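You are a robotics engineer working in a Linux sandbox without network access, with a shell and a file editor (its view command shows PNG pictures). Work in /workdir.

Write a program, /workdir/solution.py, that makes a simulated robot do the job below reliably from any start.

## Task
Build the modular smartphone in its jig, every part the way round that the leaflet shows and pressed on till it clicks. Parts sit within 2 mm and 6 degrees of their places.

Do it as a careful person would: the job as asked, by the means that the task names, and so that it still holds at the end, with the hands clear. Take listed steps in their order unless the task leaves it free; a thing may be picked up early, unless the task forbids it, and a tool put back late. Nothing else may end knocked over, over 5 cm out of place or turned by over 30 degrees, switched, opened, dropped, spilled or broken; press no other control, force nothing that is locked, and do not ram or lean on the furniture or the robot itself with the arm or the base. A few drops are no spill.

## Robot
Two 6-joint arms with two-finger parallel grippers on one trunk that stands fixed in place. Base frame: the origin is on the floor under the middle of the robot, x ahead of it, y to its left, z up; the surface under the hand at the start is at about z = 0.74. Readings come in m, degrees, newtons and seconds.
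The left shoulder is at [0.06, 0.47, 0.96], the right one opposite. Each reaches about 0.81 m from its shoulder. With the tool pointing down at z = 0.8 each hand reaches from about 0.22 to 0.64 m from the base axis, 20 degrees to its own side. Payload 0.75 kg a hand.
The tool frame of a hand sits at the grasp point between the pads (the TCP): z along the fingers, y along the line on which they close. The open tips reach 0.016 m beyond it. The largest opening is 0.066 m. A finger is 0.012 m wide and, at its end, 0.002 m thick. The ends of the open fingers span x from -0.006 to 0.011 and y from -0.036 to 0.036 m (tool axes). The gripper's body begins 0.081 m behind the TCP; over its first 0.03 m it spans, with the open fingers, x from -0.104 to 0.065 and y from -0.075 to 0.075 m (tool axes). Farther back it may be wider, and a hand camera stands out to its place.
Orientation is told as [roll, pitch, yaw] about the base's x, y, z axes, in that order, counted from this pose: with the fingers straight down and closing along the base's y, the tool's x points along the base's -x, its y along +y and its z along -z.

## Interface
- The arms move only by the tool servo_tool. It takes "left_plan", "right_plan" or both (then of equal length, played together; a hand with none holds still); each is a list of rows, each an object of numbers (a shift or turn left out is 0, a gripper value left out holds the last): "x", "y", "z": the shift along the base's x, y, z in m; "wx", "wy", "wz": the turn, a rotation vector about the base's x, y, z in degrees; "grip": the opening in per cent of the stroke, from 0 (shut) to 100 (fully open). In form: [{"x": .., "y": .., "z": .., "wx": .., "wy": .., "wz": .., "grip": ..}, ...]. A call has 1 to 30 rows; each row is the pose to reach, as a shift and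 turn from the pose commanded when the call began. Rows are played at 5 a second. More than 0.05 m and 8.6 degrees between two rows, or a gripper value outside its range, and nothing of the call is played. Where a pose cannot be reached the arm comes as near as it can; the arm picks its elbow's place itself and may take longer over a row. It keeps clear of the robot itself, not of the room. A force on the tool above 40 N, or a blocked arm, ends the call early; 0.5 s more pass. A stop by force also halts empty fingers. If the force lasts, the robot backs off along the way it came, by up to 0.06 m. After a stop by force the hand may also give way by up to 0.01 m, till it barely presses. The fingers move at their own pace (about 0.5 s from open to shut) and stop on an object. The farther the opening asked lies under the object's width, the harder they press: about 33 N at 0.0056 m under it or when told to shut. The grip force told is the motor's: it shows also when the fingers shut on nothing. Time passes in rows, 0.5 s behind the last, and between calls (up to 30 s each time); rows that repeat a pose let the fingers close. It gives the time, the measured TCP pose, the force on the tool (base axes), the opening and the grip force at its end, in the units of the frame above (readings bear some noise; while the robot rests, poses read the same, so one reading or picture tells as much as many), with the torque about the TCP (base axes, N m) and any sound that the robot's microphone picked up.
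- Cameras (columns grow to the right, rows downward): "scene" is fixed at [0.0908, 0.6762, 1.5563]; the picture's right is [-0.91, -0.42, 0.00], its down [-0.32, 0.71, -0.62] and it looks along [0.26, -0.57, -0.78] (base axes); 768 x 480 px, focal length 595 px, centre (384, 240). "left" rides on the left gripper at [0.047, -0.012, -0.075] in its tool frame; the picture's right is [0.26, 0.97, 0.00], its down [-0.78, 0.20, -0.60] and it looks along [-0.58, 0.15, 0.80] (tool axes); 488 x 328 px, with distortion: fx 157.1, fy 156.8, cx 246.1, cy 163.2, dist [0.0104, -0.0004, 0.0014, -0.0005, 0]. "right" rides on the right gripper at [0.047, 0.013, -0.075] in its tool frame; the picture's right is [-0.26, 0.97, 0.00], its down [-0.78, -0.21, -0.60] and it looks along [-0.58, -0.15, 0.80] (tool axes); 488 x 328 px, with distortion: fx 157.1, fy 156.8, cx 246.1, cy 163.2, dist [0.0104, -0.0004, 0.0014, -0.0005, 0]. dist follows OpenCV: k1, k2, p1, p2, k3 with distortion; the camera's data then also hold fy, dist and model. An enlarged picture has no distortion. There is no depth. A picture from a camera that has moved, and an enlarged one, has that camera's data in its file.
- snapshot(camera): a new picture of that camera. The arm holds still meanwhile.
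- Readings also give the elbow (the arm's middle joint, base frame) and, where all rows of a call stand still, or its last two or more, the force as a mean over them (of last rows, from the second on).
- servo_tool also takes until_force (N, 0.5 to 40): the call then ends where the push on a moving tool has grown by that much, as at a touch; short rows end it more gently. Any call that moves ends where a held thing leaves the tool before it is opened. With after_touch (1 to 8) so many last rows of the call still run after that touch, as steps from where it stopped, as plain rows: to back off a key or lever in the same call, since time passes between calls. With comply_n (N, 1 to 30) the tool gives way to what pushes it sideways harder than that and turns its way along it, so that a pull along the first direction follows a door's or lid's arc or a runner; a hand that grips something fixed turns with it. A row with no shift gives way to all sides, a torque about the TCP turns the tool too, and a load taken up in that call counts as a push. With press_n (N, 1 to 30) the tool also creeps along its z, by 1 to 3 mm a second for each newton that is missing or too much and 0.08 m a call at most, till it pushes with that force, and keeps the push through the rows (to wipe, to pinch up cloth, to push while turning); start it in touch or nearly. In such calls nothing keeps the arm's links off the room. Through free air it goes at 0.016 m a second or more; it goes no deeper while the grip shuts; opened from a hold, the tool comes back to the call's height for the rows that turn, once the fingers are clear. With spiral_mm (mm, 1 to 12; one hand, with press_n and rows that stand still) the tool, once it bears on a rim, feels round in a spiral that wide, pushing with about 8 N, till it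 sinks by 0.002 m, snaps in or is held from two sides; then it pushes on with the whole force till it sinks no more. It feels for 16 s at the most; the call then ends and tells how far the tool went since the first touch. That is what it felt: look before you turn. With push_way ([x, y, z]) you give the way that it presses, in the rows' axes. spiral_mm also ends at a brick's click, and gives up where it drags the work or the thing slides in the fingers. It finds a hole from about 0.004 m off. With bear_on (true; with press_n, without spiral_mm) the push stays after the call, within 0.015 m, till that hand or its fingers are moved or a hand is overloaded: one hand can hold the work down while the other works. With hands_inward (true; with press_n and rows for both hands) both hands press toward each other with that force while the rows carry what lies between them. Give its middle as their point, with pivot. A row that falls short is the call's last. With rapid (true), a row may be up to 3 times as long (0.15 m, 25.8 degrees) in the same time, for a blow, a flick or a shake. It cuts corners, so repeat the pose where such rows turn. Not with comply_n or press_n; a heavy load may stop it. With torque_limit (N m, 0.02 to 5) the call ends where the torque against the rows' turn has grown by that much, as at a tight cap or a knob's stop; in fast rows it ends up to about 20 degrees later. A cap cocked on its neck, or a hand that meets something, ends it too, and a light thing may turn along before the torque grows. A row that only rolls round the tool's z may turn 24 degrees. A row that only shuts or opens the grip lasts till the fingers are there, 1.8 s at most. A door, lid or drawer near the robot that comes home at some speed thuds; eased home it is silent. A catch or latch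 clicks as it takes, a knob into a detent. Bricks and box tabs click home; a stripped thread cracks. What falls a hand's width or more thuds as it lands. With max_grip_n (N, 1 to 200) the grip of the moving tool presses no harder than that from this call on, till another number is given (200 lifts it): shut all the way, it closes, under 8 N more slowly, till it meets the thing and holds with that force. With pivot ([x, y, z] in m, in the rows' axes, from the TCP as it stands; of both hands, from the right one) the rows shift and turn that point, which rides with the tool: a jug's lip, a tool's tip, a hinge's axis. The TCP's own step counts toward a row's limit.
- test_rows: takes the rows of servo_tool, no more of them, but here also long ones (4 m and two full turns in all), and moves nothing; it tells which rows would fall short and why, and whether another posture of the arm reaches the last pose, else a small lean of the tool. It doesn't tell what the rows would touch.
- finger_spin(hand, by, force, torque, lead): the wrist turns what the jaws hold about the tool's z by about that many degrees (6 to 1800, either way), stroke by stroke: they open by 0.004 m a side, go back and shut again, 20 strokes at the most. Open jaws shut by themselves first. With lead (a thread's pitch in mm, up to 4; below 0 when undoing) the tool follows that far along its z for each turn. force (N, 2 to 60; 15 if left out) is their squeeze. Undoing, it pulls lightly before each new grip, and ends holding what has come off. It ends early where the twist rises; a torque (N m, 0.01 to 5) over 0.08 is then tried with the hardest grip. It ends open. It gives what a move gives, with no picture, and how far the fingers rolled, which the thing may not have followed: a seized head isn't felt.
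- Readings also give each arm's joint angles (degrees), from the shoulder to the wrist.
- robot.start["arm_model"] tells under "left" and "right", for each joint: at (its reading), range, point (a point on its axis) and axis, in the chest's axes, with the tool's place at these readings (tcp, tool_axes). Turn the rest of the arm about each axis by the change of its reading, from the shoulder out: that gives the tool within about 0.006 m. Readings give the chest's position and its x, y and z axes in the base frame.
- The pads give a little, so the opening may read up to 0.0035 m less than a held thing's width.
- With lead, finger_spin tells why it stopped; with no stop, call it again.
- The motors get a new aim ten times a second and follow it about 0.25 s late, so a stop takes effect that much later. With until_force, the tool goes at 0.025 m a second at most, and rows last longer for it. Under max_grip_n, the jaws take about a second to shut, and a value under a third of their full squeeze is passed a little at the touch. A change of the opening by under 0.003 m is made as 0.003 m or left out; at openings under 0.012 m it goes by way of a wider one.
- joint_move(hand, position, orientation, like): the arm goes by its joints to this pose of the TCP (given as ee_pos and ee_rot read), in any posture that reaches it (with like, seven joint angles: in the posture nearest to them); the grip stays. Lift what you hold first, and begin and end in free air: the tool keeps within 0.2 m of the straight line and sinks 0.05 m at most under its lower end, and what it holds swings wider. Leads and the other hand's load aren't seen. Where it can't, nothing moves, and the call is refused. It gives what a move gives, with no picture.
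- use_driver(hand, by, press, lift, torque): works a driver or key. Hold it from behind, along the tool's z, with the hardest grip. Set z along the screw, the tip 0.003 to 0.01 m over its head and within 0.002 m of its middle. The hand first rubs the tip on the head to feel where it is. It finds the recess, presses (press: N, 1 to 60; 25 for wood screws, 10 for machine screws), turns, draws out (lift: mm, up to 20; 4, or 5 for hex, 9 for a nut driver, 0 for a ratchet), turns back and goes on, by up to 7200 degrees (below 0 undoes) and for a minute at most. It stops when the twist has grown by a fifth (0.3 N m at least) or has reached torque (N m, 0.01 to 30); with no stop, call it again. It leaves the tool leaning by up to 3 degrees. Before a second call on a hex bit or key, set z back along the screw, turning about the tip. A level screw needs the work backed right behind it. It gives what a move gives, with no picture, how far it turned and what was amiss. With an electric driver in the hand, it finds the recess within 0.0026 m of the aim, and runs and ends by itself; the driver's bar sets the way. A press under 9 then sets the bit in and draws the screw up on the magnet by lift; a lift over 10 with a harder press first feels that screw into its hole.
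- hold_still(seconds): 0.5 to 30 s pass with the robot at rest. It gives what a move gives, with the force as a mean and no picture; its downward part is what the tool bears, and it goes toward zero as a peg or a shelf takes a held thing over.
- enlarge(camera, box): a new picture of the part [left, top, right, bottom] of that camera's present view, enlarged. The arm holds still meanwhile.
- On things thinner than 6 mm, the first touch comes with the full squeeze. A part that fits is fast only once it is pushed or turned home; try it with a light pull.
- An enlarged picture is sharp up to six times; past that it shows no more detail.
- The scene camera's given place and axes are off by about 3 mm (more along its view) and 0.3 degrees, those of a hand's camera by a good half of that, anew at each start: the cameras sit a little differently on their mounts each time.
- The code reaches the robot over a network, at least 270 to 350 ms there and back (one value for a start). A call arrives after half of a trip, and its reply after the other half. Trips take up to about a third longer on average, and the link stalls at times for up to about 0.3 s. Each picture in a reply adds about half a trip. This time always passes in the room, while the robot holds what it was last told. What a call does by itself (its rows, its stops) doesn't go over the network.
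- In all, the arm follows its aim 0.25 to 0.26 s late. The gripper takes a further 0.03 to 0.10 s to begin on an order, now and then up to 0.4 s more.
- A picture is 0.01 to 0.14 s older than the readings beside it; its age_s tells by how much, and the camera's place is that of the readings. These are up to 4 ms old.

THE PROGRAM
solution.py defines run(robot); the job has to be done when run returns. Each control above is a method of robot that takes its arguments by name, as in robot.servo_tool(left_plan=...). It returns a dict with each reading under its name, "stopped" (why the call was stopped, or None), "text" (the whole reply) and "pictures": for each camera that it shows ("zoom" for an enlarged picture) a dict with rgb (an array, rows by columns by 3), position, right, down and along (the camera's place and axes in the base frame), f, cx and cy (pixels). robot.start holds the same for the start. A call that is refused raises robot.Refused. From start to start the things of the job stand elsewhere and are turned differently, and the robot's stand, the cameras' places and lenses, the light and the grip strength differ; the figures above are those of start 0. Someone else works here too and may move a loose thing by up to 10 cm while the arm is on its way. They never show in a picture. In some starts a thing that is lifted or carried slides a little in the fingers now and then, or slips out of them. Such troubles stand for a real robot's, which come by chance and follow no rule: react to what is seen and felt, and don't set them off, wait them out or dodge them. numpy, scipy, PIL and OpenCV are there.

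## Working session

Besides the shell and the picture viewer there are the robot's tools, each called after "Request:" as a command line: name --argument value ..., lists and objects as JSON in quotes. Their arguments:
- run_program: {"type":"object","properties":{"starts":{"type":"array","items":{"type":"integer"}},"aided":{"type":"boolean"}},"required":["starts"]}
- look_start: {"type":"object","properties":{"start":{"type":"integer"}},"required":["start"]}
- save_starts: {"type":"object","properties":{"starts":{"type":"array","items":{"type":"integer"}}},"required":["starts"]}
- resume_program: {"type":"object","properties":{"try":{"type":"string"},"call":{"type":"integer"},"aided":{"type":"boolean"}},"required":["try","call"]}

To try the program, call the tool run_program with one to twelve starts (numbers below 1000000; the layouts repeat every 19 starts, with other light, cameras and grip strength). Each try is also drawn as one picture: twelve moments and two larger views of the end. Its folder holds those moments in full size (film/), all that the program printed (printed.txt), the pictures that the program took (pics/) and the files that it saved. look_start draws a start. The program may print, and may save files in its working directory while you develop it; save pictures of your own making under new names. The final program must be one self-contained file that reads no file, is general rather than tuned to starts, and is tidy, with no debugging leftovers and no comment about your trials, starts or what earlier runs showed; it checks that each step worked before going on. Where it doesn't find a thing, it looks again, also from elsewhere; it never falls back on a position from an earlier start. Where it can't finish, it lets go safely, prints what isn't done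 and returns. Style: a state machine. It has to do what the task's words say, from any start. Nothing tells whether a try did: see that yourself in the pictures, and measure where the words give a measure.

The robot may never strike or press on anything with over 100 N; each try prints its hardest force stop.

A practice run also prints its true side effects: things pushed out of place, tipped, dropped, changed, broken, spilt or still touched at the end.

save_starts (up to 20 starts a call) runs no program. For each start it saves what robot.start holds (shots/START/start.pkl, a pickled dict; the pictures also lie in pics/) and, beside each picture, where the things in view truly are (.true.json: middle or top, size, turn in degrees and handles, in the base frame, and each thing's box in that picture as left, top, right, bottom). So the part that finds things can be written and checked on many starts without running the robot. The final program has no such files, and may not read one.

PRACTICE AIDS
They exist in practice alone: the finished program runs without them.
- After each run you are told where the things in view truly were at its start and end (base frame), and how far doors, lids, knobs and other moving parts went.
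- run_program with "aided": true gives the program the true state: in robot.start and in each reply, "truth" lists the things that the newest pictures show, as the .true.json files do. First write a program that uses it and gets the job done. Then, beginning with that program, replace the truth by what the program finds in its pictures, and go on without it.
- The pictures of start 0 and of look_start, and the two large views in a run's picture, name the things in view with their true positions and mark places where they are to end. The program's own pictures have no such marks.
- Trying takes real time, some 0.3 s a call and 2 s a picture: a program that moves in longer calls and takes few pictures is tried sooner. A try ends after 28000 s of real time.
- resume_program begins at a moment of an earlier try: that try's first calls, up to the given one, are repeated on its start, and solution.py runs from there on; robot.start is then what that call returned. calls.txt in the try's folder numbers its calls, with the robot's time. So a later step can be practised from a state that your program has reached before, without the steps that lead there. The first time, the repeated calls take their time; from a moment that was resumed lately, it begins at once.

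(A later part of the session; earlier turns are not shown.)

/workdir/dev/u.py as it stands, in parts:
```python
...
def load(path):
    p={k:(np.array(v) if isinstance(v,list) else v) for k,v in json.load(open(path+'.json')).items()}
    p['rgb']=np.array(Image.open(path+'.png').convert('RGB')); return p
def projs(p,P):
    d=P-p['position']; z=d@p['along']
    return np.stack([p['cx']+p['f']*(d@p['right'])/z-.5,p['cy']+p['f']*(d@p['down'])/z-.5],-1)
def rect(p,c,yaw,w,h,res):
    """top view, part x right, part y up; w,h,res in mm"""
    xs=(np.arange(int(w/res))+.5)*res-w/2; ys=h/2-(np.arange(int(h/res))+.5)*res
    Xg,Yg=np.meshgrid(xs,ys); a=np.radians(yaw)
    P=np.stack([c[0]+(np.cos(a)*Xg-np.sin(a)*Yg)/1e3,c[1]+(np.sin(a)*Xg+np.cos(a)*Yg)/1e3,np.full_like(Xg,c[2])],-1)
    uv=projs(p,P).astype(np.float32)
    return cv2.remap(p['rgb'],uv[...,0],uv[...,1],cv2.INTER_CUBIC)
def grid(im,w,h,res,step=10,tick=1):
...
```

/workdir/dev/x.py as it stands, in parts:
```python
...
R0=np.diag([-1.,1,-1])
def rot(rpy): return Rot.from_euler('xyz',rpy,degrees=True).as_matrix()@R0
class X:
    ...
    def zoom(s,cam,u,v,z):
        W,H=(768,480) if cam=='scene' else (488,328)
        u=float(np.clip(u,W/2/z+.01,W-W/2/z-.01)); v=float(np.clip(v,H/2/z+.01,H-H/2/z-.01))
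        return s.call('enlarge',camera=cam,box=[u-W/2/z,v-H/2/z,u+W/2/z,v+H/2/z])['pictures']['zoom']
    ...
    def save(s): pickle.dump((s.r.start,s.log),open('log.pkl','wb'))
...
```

View /workdir/tmp/a.png

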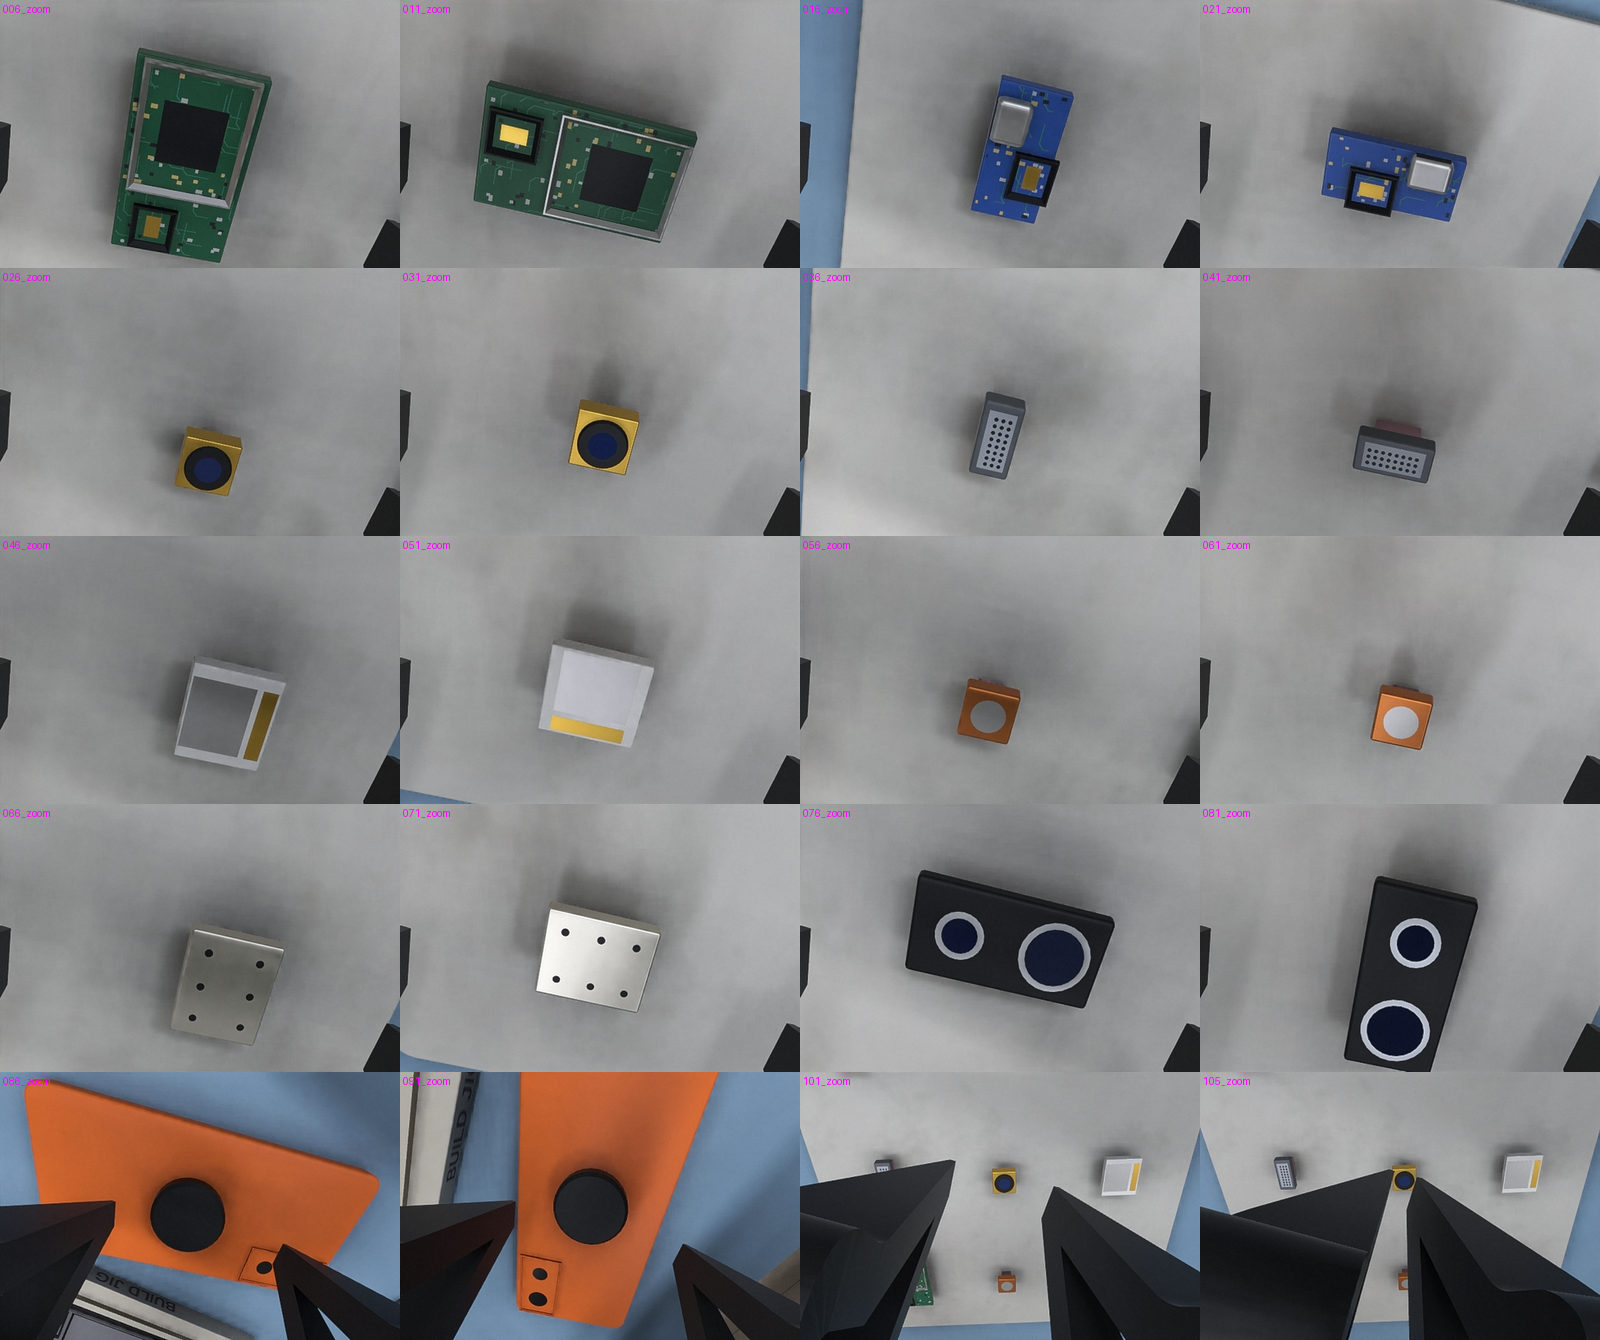

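View /workdir/tmp/b.png

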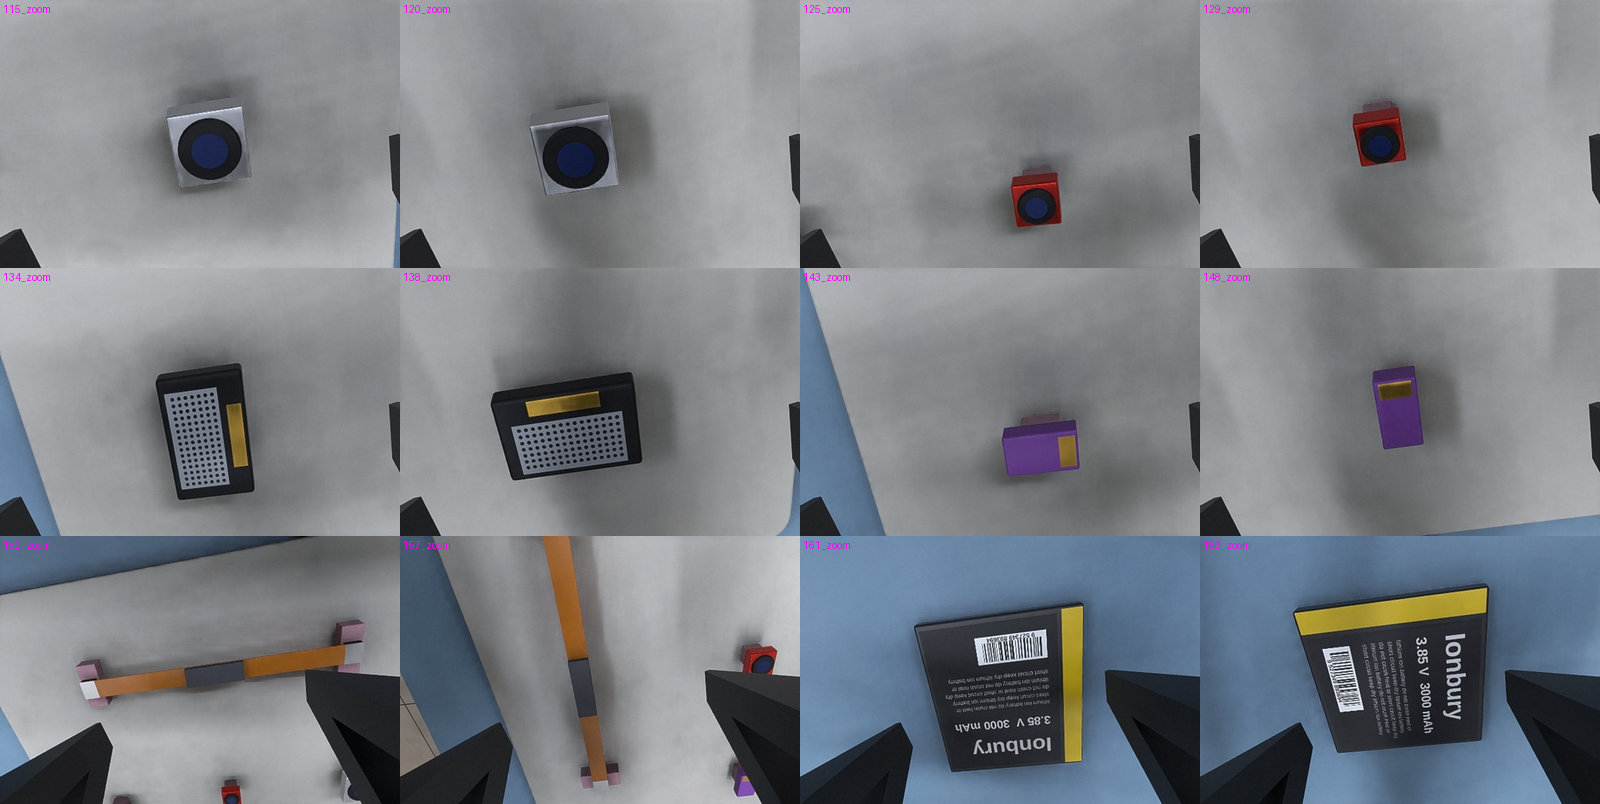

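```bash
cd /workdir
cat > tmp/k.py <<'E'
import sys; sys.path.insert(0,'dev')
from x import *
np.set_printoptions(precision=2,suppress=True,linewidth=200)
st,log=pickle.load(open('runs/007_start3/log.pkl','rb'))
def fk(m,q):
    R=np.eye(3);t=np.zeros(3)
    for i,a in zip([0,1,3,4,5,6],q):
        ax=np.array(m['axis'][i]);ax/=np.linalg.norm(ax);p=np.array(m['point'][i])
        Ri=Rot.from_rotvec(ax*np.radians(a-m['at'][i])).as_matrix()
        t=t+R@(p-Ri@p);R=R@Ri
    return R@m['tcp']+t+[0,0,.96],R@np.array(m['tool_axes']).T
for h in('left','right'):
    m=st['arm_model'][h]
    print(h,m)
    P=np.array(m['point']);print(np.linalg.norm(P[3]-P[1]),np.linalg.norm(P[5]-P[3]),np.linalg.norm(P[5]-m['tcp']))
    E=[]
    for n,k,r,t in log:
        if n=='hold_still':
            q=np.array(r[h+'_joint angles'])[[0,1,3,4,5,6]]
            p,R=fk(m,q)
            E.append(np.r_[(p-r[h+'_ee_pos'])*1e3,Rot.from_matrix(R@rot(r[h+'_ee_rot']).T).as_rotvec(degrees=True)])
    print(np.mean(E,0),np.std(E,0))
print([r for n,k,r,t in log if n=='hold_still'][0]['text'])
E
python3 tmp/k.py
```

```text
left {'at': [50.2, 7.85, 0.0, 78.43, 0.06, 95.04, 49.94], 'range': [[-175.0, 175.0], [-104.0, 70.0], [0.0, 0.0], [2.0, 178.0], [-175.0, 175.0], [-105.0, 126.0], [-175.0, 175.0]], 'point': [[0.06, 0.47, -0.048], [0.06, 0.47, 0.0], [0.06, 0.47, 0.0], [0.124, 0.3932, 0.2891], [0.2518, 0.2399, 0.302], [0.3156, 0.1632, 0.3085], [0.314, 0.165, 0.2038]], 'axis': [[0.0, 0.0, -1.0], [0.7682, 0.6402, 0.0], [0.0, 0.0, 0.0], [0.7682, 0.6402, 0.0], [-0.6388, 0.7666, -0.0649], [0.7683, 0.6401, -0.001], [0.0156, -0.0171, 0.9997]], 'slides': [False, False, False, False, False, False, False], 'tcp': [0.3126, 0.1666, 0.1088], 'tool_axes': [[-0.9999, 0.0036, 0.0149], [0.0038, 0.9998, 0.0171], [-0.0148,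 0.0171, -0.9997]]}
0.30589712322936286 0.2999781992078757 0.19975147058282197
[-0.01 -0.1   0.02  0.   -0.01  0.  ] [0.23 0.23 0.23 0.06 0.05 0.06]
right {'at': [60.3, 14.6, 0.0, 67.45, 0.08, 99.28, 59.95], 'range': [[-175.0, 175.0], [-104.0, 70.0], [0.0, 0.0], [2.0, 178.0], [-175.0, 175.0], [-105.0, 126.0], [-175.0, 175.0]], 'point': [[0.06, -0.47, -0.0481], [0.06, -0.47, 0.0], [0.06, -0.47, 0.0], [0.126, -0.3542, 0.2753], [0.2242, -0.1822, 0.3029], [0.2733, -0.0962, 0.3167], [0.2719, -0.0982, 0.212]], 'axis': [[0.0, 0.0, 1.0], [-0.8686, 0.4955, 0.0], [0.0, 0.0, 0.0], [-0.8686, 0.4955, 0.0], [0.4908, 0.8603, 0.1382], [-0.8687, 0.4953, 0.0014], [-0.0128, -0.0195, -0.9997]], 'slides': [False, False, False, False, False, False, False], 'tcp': [0.2708, -0.1001, 0.1171], 'tool_axes': [[-0.9999, -0.0053, 0.0121], [-0.0055, 0.9998, -0.0195], [-0.012, -0.0195, -0.9997]]}
0.3058688117477818 0.2999587471636725 0.19965375027782473
[-0.19 -0.08 -0.01  0.    0.04  0.  ] [0.22 0.24 0.25 0.04 0.06 0.05]
time: 8.5
left_ee_pos: [0.4448, 0.3803, 0.7853]
left_ee_rot: [-0.2, -0.3, 14.1]
left_wrist_force: [1.0, -0.4, 1.4]
left_mean force: [0.37, -0.29, 1.68]
left_wrist_torque: [-0.02, 0.05, -0.06]
left_grip_width: 0.066
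left_grasp_force: 0.0
left_joint angles: [13.1, 26.5, 0.0, 109.9, 0.1, 43.3, 27.1]
left_elbow: [0.2423, 0.4277, 1.202]
right_ee_pos: [0.2984, -0.4489, 1.0052]
right_ee_rot: [0.9, 0.0, -0.3]
right_wrist_force: [2.8, 0.5, 1.1]
right_mean force: [2.43, 0.65, 1.38]
right_wrist_torque: [-0.05, 0.06, -0.08]
right_grip_width: 0.066
right_grasp_force: 0.0
right_joint angles: [4.4, -21.7, 0.0, 122.4, 0.9, 79.2, 4.4]
right_elbow: [0.005, -0.4739, 1.261]
chest position: [0.0001, -0.0, 0.9601]
chest axes: [[1.0, 0.0, 0.0], [0.0, 1.0, 0.0], [0.0, 0.0, 1.0]]
```

```bash
cd /workdir; cat >> dev/x.py <<'E'
SH={'left':np.array([.06,.47,.96]),'right':np.array([.06,-.47,.96])}
L1,L2,L3=.3059,.3,.1997
def Rz(a): c,s=np.cos(a),np.sin(a); return np.array([[c,-s,0],[s,c,0],[0,0,1]])
def Ry(a): c,s=np.cos(a),np.sin(a); return np.array([[c,0,s],[0,1,0],[-s,0,c]])
def fk(h,q):
    """q radians: azimuth, upper arm from vertical, elbow bend, roll, pitch, twist"""
    A=Rz(q[0])@Ry(q[1]); B=A@Ry(q[2]); R=B@Rz(q[3])@Ry(q[4])@Rz(q[5])
    return SH[h]+L1*A[:,2]+L2*B[:,2]+L3*R[:,2],R
def ik(h,p,R):
    w=p-L3*R[:,2]-SH[h]; d=np.linalg.norm(w)
    q0=np.arctan2(w[1],w[0]); q2=np.arccos(np.clip((d*d-L1*L1-L2*L2)/(2*L1*L2),-1,1))
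    q1=np.arctan2(np.hypot(w[0],w[1]),w[2])-np.arctan2(L2*np.sin(q2),L1+L2*np.cos(q2))
    M=(Rz(q0)@Ry(q1+q2)).T@R
    return np.array([q0,q1,q2,np.arctan2(M[1,2],M[0,2]),np.arccos(M[2,2]),np.arctan2(M[2,1],-M[2,0])])
E
cat > tmp/k.py <<'E'
import sys,re,glob,json; sys.path.insert(0,'dev')
from x import *
np.set_printoptions(precision=2,suppress=True,linewidth=200)
st=pickle.load(open('shots/3/start.pkl','rb'))
def camR(p): 
    R=np.array([p['right'],p['down'],p['along']]).T; u,s,v=np.linalg.svd(R); return u@v
rows=[]
for l in open('runs/006_start3/printed.txt'):
    m=re.match(r'(\S*) (\S+) (\[.*?\]) (\[.*?\]) F (\[.*?\])',l)
    if m: rows.append((m[1],float(m[2]),np.array(eval(m[3])),rot(eval(m[4])),np.array(eval(m[5]))))
pics=[json.load(open(f)) for f in sorted(glob.glob('runs/006_start3/pics/*zoom.json'))]
Rs=[rows[i+1][3].T@camR(pics[i]) for i in range(78)]; Rc=Rot.from_matrix(Rs).mean().as_matrix()
tc=np.mean([rows[i+1][3].T@(pics[i]['position']-rows[i+1][2]) for i in range(78)],0)
print(np.round(Rc,5).tolist(),tc*1e3)
J=np.array([.423,.14,.757])
pc=J+[0,0,.15]+(J+[0,0,.05]-rows[0][2]); Rcmd=R0@rows[0][3].T@R0
for i in range(79):
    tag,t,p,R,F=rows[i+1]
    m=re.match(r'(w?)(\d)(-?1)',tag)
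    if m:
        d=np.zeros(3);d[int(m[2])]=int(m[3])
        if m[1]: Rcmd=Rot.from_rotvec(d,degrees=True).as_matrix()@Rcmd
        else: pc=pc+d*1e-3
    R2=camR(pics[i])@Rc.T; p2=pics[i]['position']-R2@tc
    q=np.degrees(ik('left',p2,R2)); qc=np.degrees(ik('left',pc,Rcmd))
    if i==0:q0=q
    print(tag.ljust(5),'q',' '.join('%5.2f'%a for a in q-q0),'| c-q',' '.join('%5.2f'%a for a in qc-q))
print(q0)
E
python3 tmp/k.py
```

```text
[[0.25608, -0.77672, -0.57544], [0.96665, 0.20483, 0.1537], [-0.00152, -0.59561, 0.80327]] [ 47.09 -11.61 -75.3 ]
      q  0.00  0.00  0.00  0.00  0.00  0.00 | c-q  0.08  0.83 -0.93  0.51  0.75  0.03
hold  q  0.02  0.02  0.05  0.01 -0.00  0.01 | c-q  0.06  0.81 -0.98  0.50  0.75  0.02
hold  q  0.03  0.03  0.13  0.03  0.00  0.02 | c-q  0.05  0.80 -1.07  0.48  0.75  0.02
hold  q  0.05  0.07  0.15  0.03  0.00  0.03 | c-q  0.03  0.76 -1.08  0.48  0.75  0.01
hold  q  0.06  0.09  0.20  0.03 -0.03  0.03 | c-q  0.02  0.74 -1.13  0.47  0.78  0.01
hold  q  0.08  0.12  0.23  0.03 -0.04  0.04 | c-q  0.01  0.71 -1.16  0.47  0.79 -0.01
hold  q  0.08  0.12  0.27  0.04 -0.04  0.05 | c-q -0.00  0.71 -1.20  0.47  0.79 -0.01
01    q  0.08  0.19  0.17  0.04  0.07  0.03 | c-q  0.08  0.77 -1.35  0.46  0.79  0.08
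01    q  0.10  0.24  0.16  0.05  0.18  0.12 | c-q  0.14  0.84 -1.57  0.46  0.80  0.07
01    q  0.12  0.27  0.10  0.04  0.19  0.13 | c-q  0.19  0.94 -1.75  0.46  0.90  0.13
01    q  0.19  0.26  0.13  0.05  0.34  0.27 | c-q  0.21  1.08 -2.03  0.45  0.87  0.08
01    q  0.24  0.47 -0.09  0.08  0.41  0.28 | c-q  0.23  1.00 -2.06  0.43  0.91  0.14
01    q  0.41  0.77 -0.52  0.06  0.55  0.47 | c-q  0.13  0.83 -1.87  0.44  0.89  0.03
01    q  0.43  0.81 -0.64  0.06  0.67  0.48 | c-q  0.20  0.92 -2.00  0.44  0.89  0.10
01    q  0.53  1.07 -1.23  0.05  1.00  0.60 | c-q  0.17  0.78 -1.66  0.45  0.68  0.06
0-1   q  0.55  1.09 -1.27  0.04  0.90  0.61 | c-q  0.08  0.64 -1.37  0.46  0.66 -0.03
0-1   q  0.56  1.07 -1.21  0.07  0.84  0.62 | c-q -0.01  0.53 -1.18  0.44  0.60 -0.12
0-1   q  0.56  1.08 -1.19  0.07  0.83  0.62 | c-q -0.09  0.39 -0.96  0.44  0.49 -0.20
0-1   q  0.56  1.08 -0.91  0.05  0.58  0.63 | c-q -0.17  0.26 -0.99  0.45  0.63 -0.28
0-1   q  0.55  1.11 -0.67  0.07  0.41  0.61 | c-q -0.23  0.10 -0.99  0.44  0.68 -0.34
0-1   q  0.53  1.09 -0.42  0.05  0.27  0.62 | c-q -0.29 -0.00 -1.00  0.46  0.71 -0.43
0-1   q  0.52  1.06 -0.37  0.05  0.27  0.62 | c-q -0.37 -0.11 -0.81  0.46  0.59 -0.51
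0-1   q  0.50  0.99 -0.05  0.05  0.13  0.57 | c-q -0.42 -0.16 -0.89  0.45  0.62 -0.54
11    q  0.49  0.96  0.24  0.07  0.02  0.56 | c-q -0.32 -0.24 -0.96  0.44  0.62 -0.44
11    q  0.46  0.98  0.36  0.06 -0.07  0.55 | c-q -0.20 -0.38 -0.86  0.44  0.62 -0.34
11    q  0.46  0.94  0.47  0.07 -0.17  0.55 | c-q -0.11 -0.45 -0.76  0.44  0.61 -0.26
11    q  0.46  0.90  0.88  0.08 -0.40  0.53 | c-q -0.03 -0.52 -0.96  0.42  0.74 -0.15
11    q  0.49  0.79  1.31  0.04 -0.53  0.59 | c-q  0.02 -0.52 -1.18  0.46  0.77 -0.12
11    q  0.50  0.73  1.38  0.04 -0.54  0.59 | c-q  0.10 -0.57 -1.03  0.46  0.68 -0.03
11    q  0.52  0.66  1.47  0.04 -0.57  0.60 | c-q  0.17 -0.61 -0.91  0.46  0.61  0.04
11    q  0.50  0.58  1.74  0.08 -0.83  0.59 | c-q  0.28 -0.65 -0.97  0.42  0.77  0.14
1-1   q  0.53  0.54  1.77  0.08 -0.76  0.61 | c-q  0.17 -0.49 -1.21  0.42  0.80  0.04
1-1   q  0.54  0.47  1.78  0.09 -0.59  0.58 | c-q  0.07 -0.32 -1.44  0.42  0.73 -0.03
1-1   q  0.55  0.44  1.75  0.09 -0.58  0.58 | c-q -0.03 -0.18 -1.61  0.41  0.81 -0.12
1-1   q  0.55  0.39  1.72  0.06 -0.56  0.61 | c-q -0.12 -0.01 -1.80  0.44  0.90 -0.23
1-1   q  0.55  0.37  1.68  0.06 -0.50  0.61 | c-q -0.21  0.12 -1.97  0.45  0.94 -0.32
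1-1   q  0.54  0.36  1.53  0.07 -0.32  0.60 | c-q -0.28  0.24 -2.03  0.44  0.87 -0.40
1-1   q  0.52  0.33  1.10  0.08 -0.04  0.57 | c-q -0.35  0.39 -1.81  0.43  0.69 -0.45
1-1   q  0.52  0.30  0.82  0.08  0.09  0.60 | c-q -0.44  0.53 -1.75  0.43  0.66 -0.57
21    q  0.51  0.32  0.66  0.08  0.19  0.59 | c-q -0.43  0.41 -1.63  0.43  0.69 -0.56
21    q  0.49  0.37  0.59  0.07  0.23  0.55 | c-q -0.41  0.26 -1.59  0.43  0.78 -0.52
21    q  0.46  0.36  0.55  0.08  0.31  0.53 | c-q -0.38  0.17 -1.58  0.43  0.83 -0.49
21    q  0.46  0.38  0.41  0.08  0.54  0.53 | c-q -0.38  0.05 -1.47  0.43  0.73 -0.49
21    q  0.44  0.35  0.39  0.08  0.68  0.52 | c-q -0.36 -0.02 -1.48  0.43  0.73 -0.48
21    q  0.42  0.32  0.40  0.07  0.79  0.51 | c-q -0.34 -0.09 -1.52  0.43  0.75 -0.47
21    q  0.41  0.29  0.38  0.08  0.82  0.51 | c-q -0.33 -0.16 -1.53  0.43  0.85 -0.47
21    q  0.39  0.26  0.27  0.09  1.09  0.49 | c-q -0.31 -0.23 -1.45  0.41  0.72 -0.46
2-1   q  0.37  0.23  0.25  0.09  1.09  0.48 | c-q -0.29 -0.10 -1.40  0.41  0.58 -0.45
2-1   q  0.36  0.23  0.29  0.08  0.82  0.50 | c-q -0.28 -0.00 -1.41  0.43  0.72 -0.46
2-1   q  0.35  0.17  0.31  0.09  0.60  0.45 | c-q -0.27  0.16 -1.40  0.41  0.81 -0.42
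2-1   q  0.32  0.16  0.37  0.08  0.36  0.45 | c-q -0.24  0.26 -1.43  0.42  0.91 -0.42
2-1   q  0.32  0.17  0.39  0.08  0.35  0.45 | c-q -0.23  0.36 -1.42  0.42  0.79 -0.41
2-1   q  0.31  0.15  0.42  0.08  0.32  0.44 | c-q -0.23  0.48 -1.42  0.42  0.69 -0.41
2-1   q  0.29  0.16  0.41  0.08  0.21  0.43 | c-q -0.21  0.57 -1.37  0.43  0.66 -0.40
2-1   q  0.28  0.18  0.36  0.09  0.07  0.41 | c-q -0.20  0.65 -1.29  0.41  0.68 -0.38
w01   q  0.15  0.26  0.34  0.89  0.33 -0.18 | c-q -0.37  0.97 -2.03  0.48  1.45 -0.52
w01   q -0.36  0.57 -0.19  1.83  1.56 -1.12 | c-q -0.16  1.07 -2.27  0.36  1.27 -0.27
w01   q -0.54  0.90 -0.71  2.59  2.32 -1.69 | c-q -0.27  1.17 -2.53  0.41  1.57 -0.36
w01   q -0.79  1.46 -1.65  3.28  3.26 -2.32 | c-q -0.32  1.04 -2.38  0.50  1.69 -0.36
w0-1  q -0.79  1.42 -1.65  2.65  2.78 -2.09 | c-q -0.02  0.64 -1.58  0.35  1.11  0.04
w0-1  q -0.78  1.43 -1.26  1.87  1.84 -1.21 | c-q  0.26  0.22 -1.20  0.33  0.99 -0.18
w0-1  q -0.45  1.43 -0.36  1.05  0.64 -0.54 | c-q  0.23 -0.20 -1.33  0.31  1.14 -0.16
w0-1  q -0.29  1.30  0.31  0.34 -0.34 -0.15 | c-q  0.37 -0.47 -1.25  0.17  1.09  0.19
w11   q  0.07  1.30  0.29 -0.51  0.53  0.78 | c-q  0.28 -0.02 -2.06  0.25  1.36 -0.08
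w11   q  0.35  1.29 -0.39 -1.05  1.77  1.35 | c-q  0.27  0.44 -2.24  0.04  1.28 -0.02
w11   q  0.66  1.32 -1.12 -2.04  2.93  1.92 | c-q  0.22  0.87 -2.37  0.30  1.29 -0.00
w11   q  0.81  1.76 -2.13 -2.70  4.04  2.48 | c-q  0.34  0.92 -2.24  0.26  1.34 -0.00
w1-1  q  0.86  1.82 -2.22 -2.24  3.36  2.26 | c-q  0.02  0.38 -1.28  0.50  0.85 -0.35
w1-1  q  0.83  1.78 -1.90 -1.42  2.39  1.88 | c-q -0.21 -0.05 -0.73  0.41  0.66 -0.56
w1-1  q  0.74  1.70 -0.34 -0.79  0.50  1.46 | c-q -0.39 -0.43 -1.43  0.53  1.40 -0.76
w1-1  q  0.49  1.36  0.31 -0.12 -0.25  0.89 | c-q -0.41 -0.53 -1.24  0.63  1.00 -0.85
w21   q  0.45  1.19  0.43 -0.04 -0.37 -0.29 | c-q -0.37 -0.35 -1.37  0.55  1.12 -0.69
w21   q  0.44  1.16  0.45  0.07 -0.39 -1.40 | c-q -0.36 -0.32 -1.39  0.45  1.15 -0.59
w21   q  0.36  1.11  0.64  0.22 -0.73 -2.59 | c-q -0.29 -0.27 -1.58  0.31  1.49 -0.40
w21   q  0.28  1.07  0.67  0.17 -0.19 -3.36 | c-q -0.21 -0.23 -1.62  0.36  0.96 -0.63
w2-1  q  0.29  1.07  0.61  0.26 -0.20 -3.32 | c-q -0.22 -0.24 -1.55  0.27  0.96  0.33
w2-1  q  0.24  0.99  0.68  0.35 -0.25 -2.51 | c-q -0.16 -0.16 -1.62  0.17  1.01  0.53
w2-1  q  0.26  0.95  0.69  0.22 -0.21 -1.14 | c-q -0.18 -0.11 -1.63  0.29  0.96  0.16
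w2-1  q  0.24  0.94  0.68  0.33 -0.28 -0.30 | c-q -0.16 -0.11 -1.61  0.18  1.03  0.33
[-42.04  48.74  72.21  -0.28  58.03 -42.  ]
```

```bash
cd /workdir
P=runs/007_start3/pics; L=($(ls $P/*zoom.png)); echo ${L[@]:36:6} ${L[@]:66:6};  python3 - <<'E'
import glob,numpy as np,cv2
from PIL import Image
L=sorted(glob.glob('runs/007_start3/pics/*zoom.png'))
ims=[]
for i in (36,38,39,41,66,69):
    a=np.array(Image.open(L[i]).convert('RGB')).astype(float)/255
    a=cv2.resize((a**.55*255).astype(np.uint8),None,fx=1.6,fy=1.6,interpolation=cv2.INTER_CUBIC)
    ims.append(a)
Image.fromarray(np.vstack([np.hstack(ims[k:k+2]) for k in (0,2,4)])).save('tmp/a.png')
E
```

```text
runs/007_start3/pics/096_zoom.png runs/007_start3/pics/098_zoom.png runs/007_start3/pics/101_zoom.png runs/007_start3/pics/103_zoom.png runs/007_start3/pics/105_zoom.png runs/007_start3/pics/108_zoom.png runs/007_start3/pics/170_zoom.png runs/007_start3/pics/172_zoom.png runs/007_start3/pics/175_zoom.png runs/007_start3/pics/177_zoom.png runs/007_start3/pics/179_zoom.png runs/007_start3/pics/181_zoom.png
```

View /workdir/tmp/a.png

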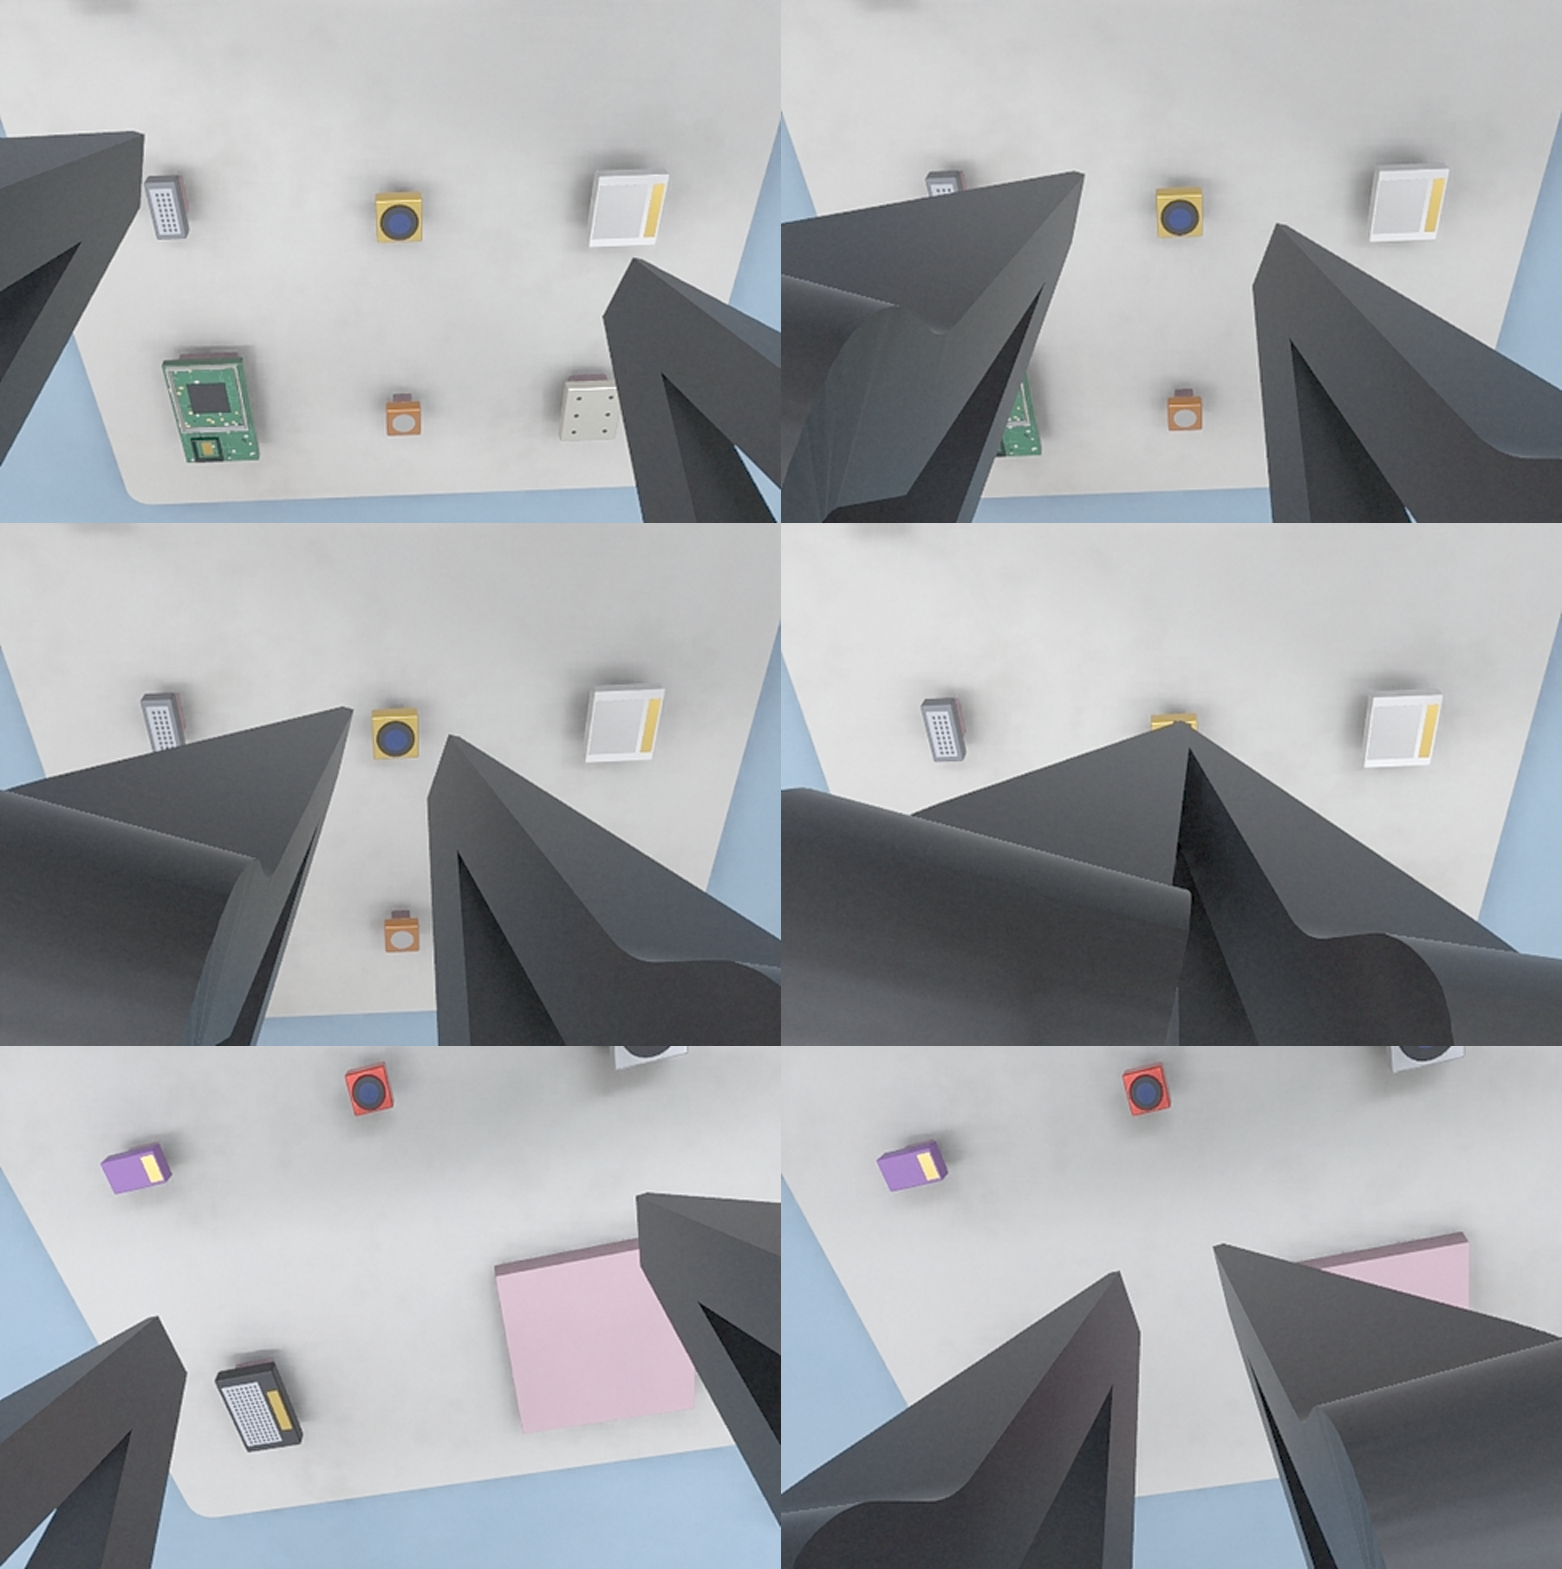

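```bash
cd /workdir; cat > tmp/f.py <<'E'
import sys; sys.path.insert(0,'dev')
from x import *; from u import *
st,log=pickle.load(open('runs/007_start3/log.pkl','rb'))
ims=[]
for n,k,r,t in log:
    if 'left_ee_pos' in r: last=r
    if k.get('tag')=='finger':
        h=k['camera'];p=r['pictures']['zoom'];w=last[h+'_grip_width']
        if w<.02 or .04<w<.05: continue
        P0,R=np.array(last[h+'_ee_pos']),rot(last[h+'_ee_rot'])
        for sg in (-1,1):
            res=.1;xs=np.arange(-15,20,res)+res/2;zs=np.arange(-40,20,res)+res/2
            Xg,Zg=np.meshgrid(xs,zs)
            P=np.stack([Xg/1e3,np.full_like(Xg,sg*w/2),Zg/1e3],-1)@R.T+P0
            uv=projs(p,P).astype(np.float32)
            a=(cv2.remap(p['rgb'],uv[...,0],uv[...,1],cv2.INTER_CUBIC)/255)**.55*255
            for v in range(-15,20,5): a[:,int((v+15)/res)]=(255,0,0) if v==0 else (0,200,200)
            for v in range(-40,20,5): a[int((v+40)/res)]=(255,0,0) if v==0 else (0,200,200)
            ims.append(a)
save(np.vstack([np.hstack(ims[:4]),np.hstack(ims[4:])]),'a')
E
python3 tmp/f.py
```

```text
(no output)
```

View /workdir/tmp/a.png

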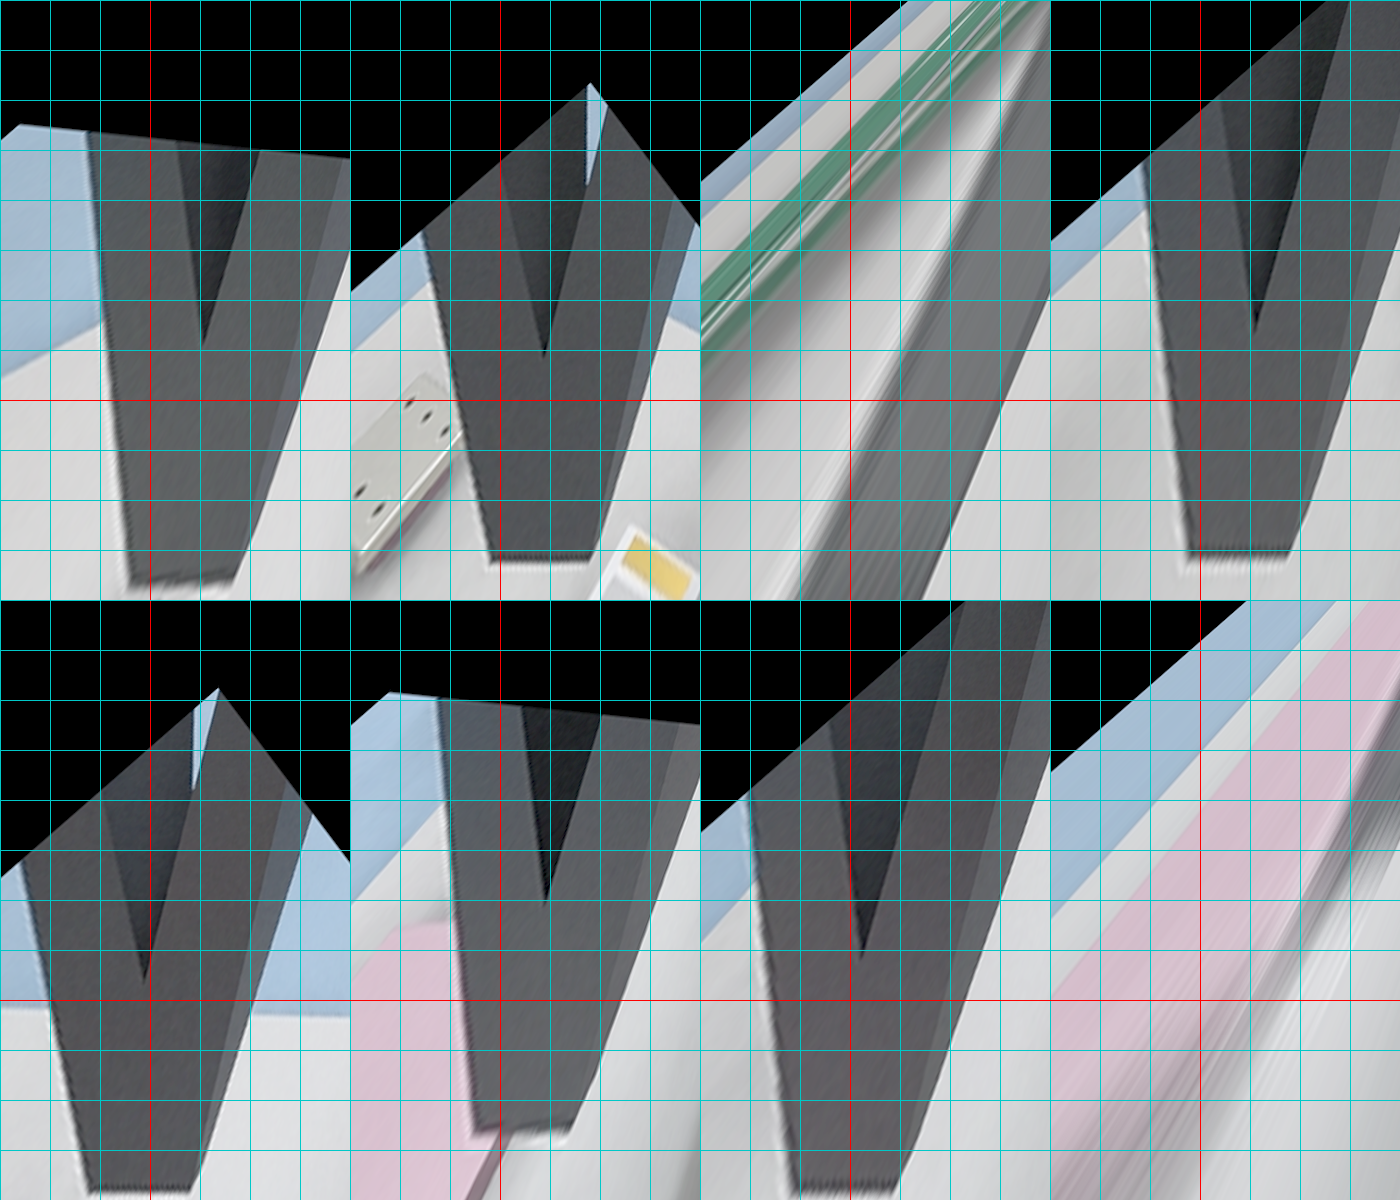

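```bash
cd /workdir; cat > tmp/f.py <<'E'
import sys; sys.path.insert(0,'dev')
from x import *; from u import *
st,log=pickle.load(open('runs/007_start3/log.pkl','rb'))
T={t['name']:t for t in st['truth']}
seen={};ims=[]
for n,k,r,t in log:
    tag=k.get('tag')
    if tag in T:
        seen[tag]=seen.get(tag,0)+1
        if seen[tag]!=(3 if tag in('green logic board','blue socket board','white card reader') else 1) or 'shell' in tag or 'flex' in tag or 'batt' in tag: continue
        p=r['pictures']['zoom'];t=T[tag];c=np.array(t['centre']);c[2]=t['foot_top_z'][1]-(.002 if 'board' in tag else 0)
        a=rect(p,c,t['yaw'],70,70,.2)
        g=cv2.GaussianBlur(a.astype(np.float32),(0,0),1)
        e=np.linalg.norm(cv2.Laplacian(g,cv2.CV_32F,ksize=3),axis=2)
        e[cv2.dilate((a.sum(2)==0).astype(np.uint8),np.ones((15,15)))>0]=0
        e[:50]=0;e[-50:]=0;e[:,:50]=0;e[:,-50:]=0
        ys,xs=np.nonzero(e>22)
        dx=((np.percentile(xs,1)+np.percentile(xs,99))/2-175)*.2;dy=-((np.percentile(ys,1)+np.percentile(ys,99))/2-175)*.2
        y=np.radians(t['yaw']);c[:2]+=np.array([np.cos(y)*dx-np.sin(y)*dy,np.sin(y)*dx+np.cos(y)*dy])/1e3
        ims.append(grid(rect(p,c,t['yaw'],46,46,.115),46,46,.115,5))
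save(np.vstack([np.hstack(ims[k:k+4]) for k in(0,4,8)]),'a')
P='runs/007_start3/pics/'
import glob
L=sorted(glob.glob(P+'*zoom.png'))
def R(f,n,z,w,h,res):
    t=T[n];c=np.array(t['centre']);c[2]=z
    return grid(rect(load(f[:-4]),c,t['yaw'],w,h,res),w,h,res,10)
a=R(L[-3],'orange back shell',.752,170,90,.2);b=R(L[62],'slim black battery',.7455,90,90,.2);c=R(L[58],'amber flex strip',.757,130,30,.1)
save(np.vstack([np.hstack([a,b]),c]),'b')
E
python3 tmp/f.py
```

```text
(no output)
```

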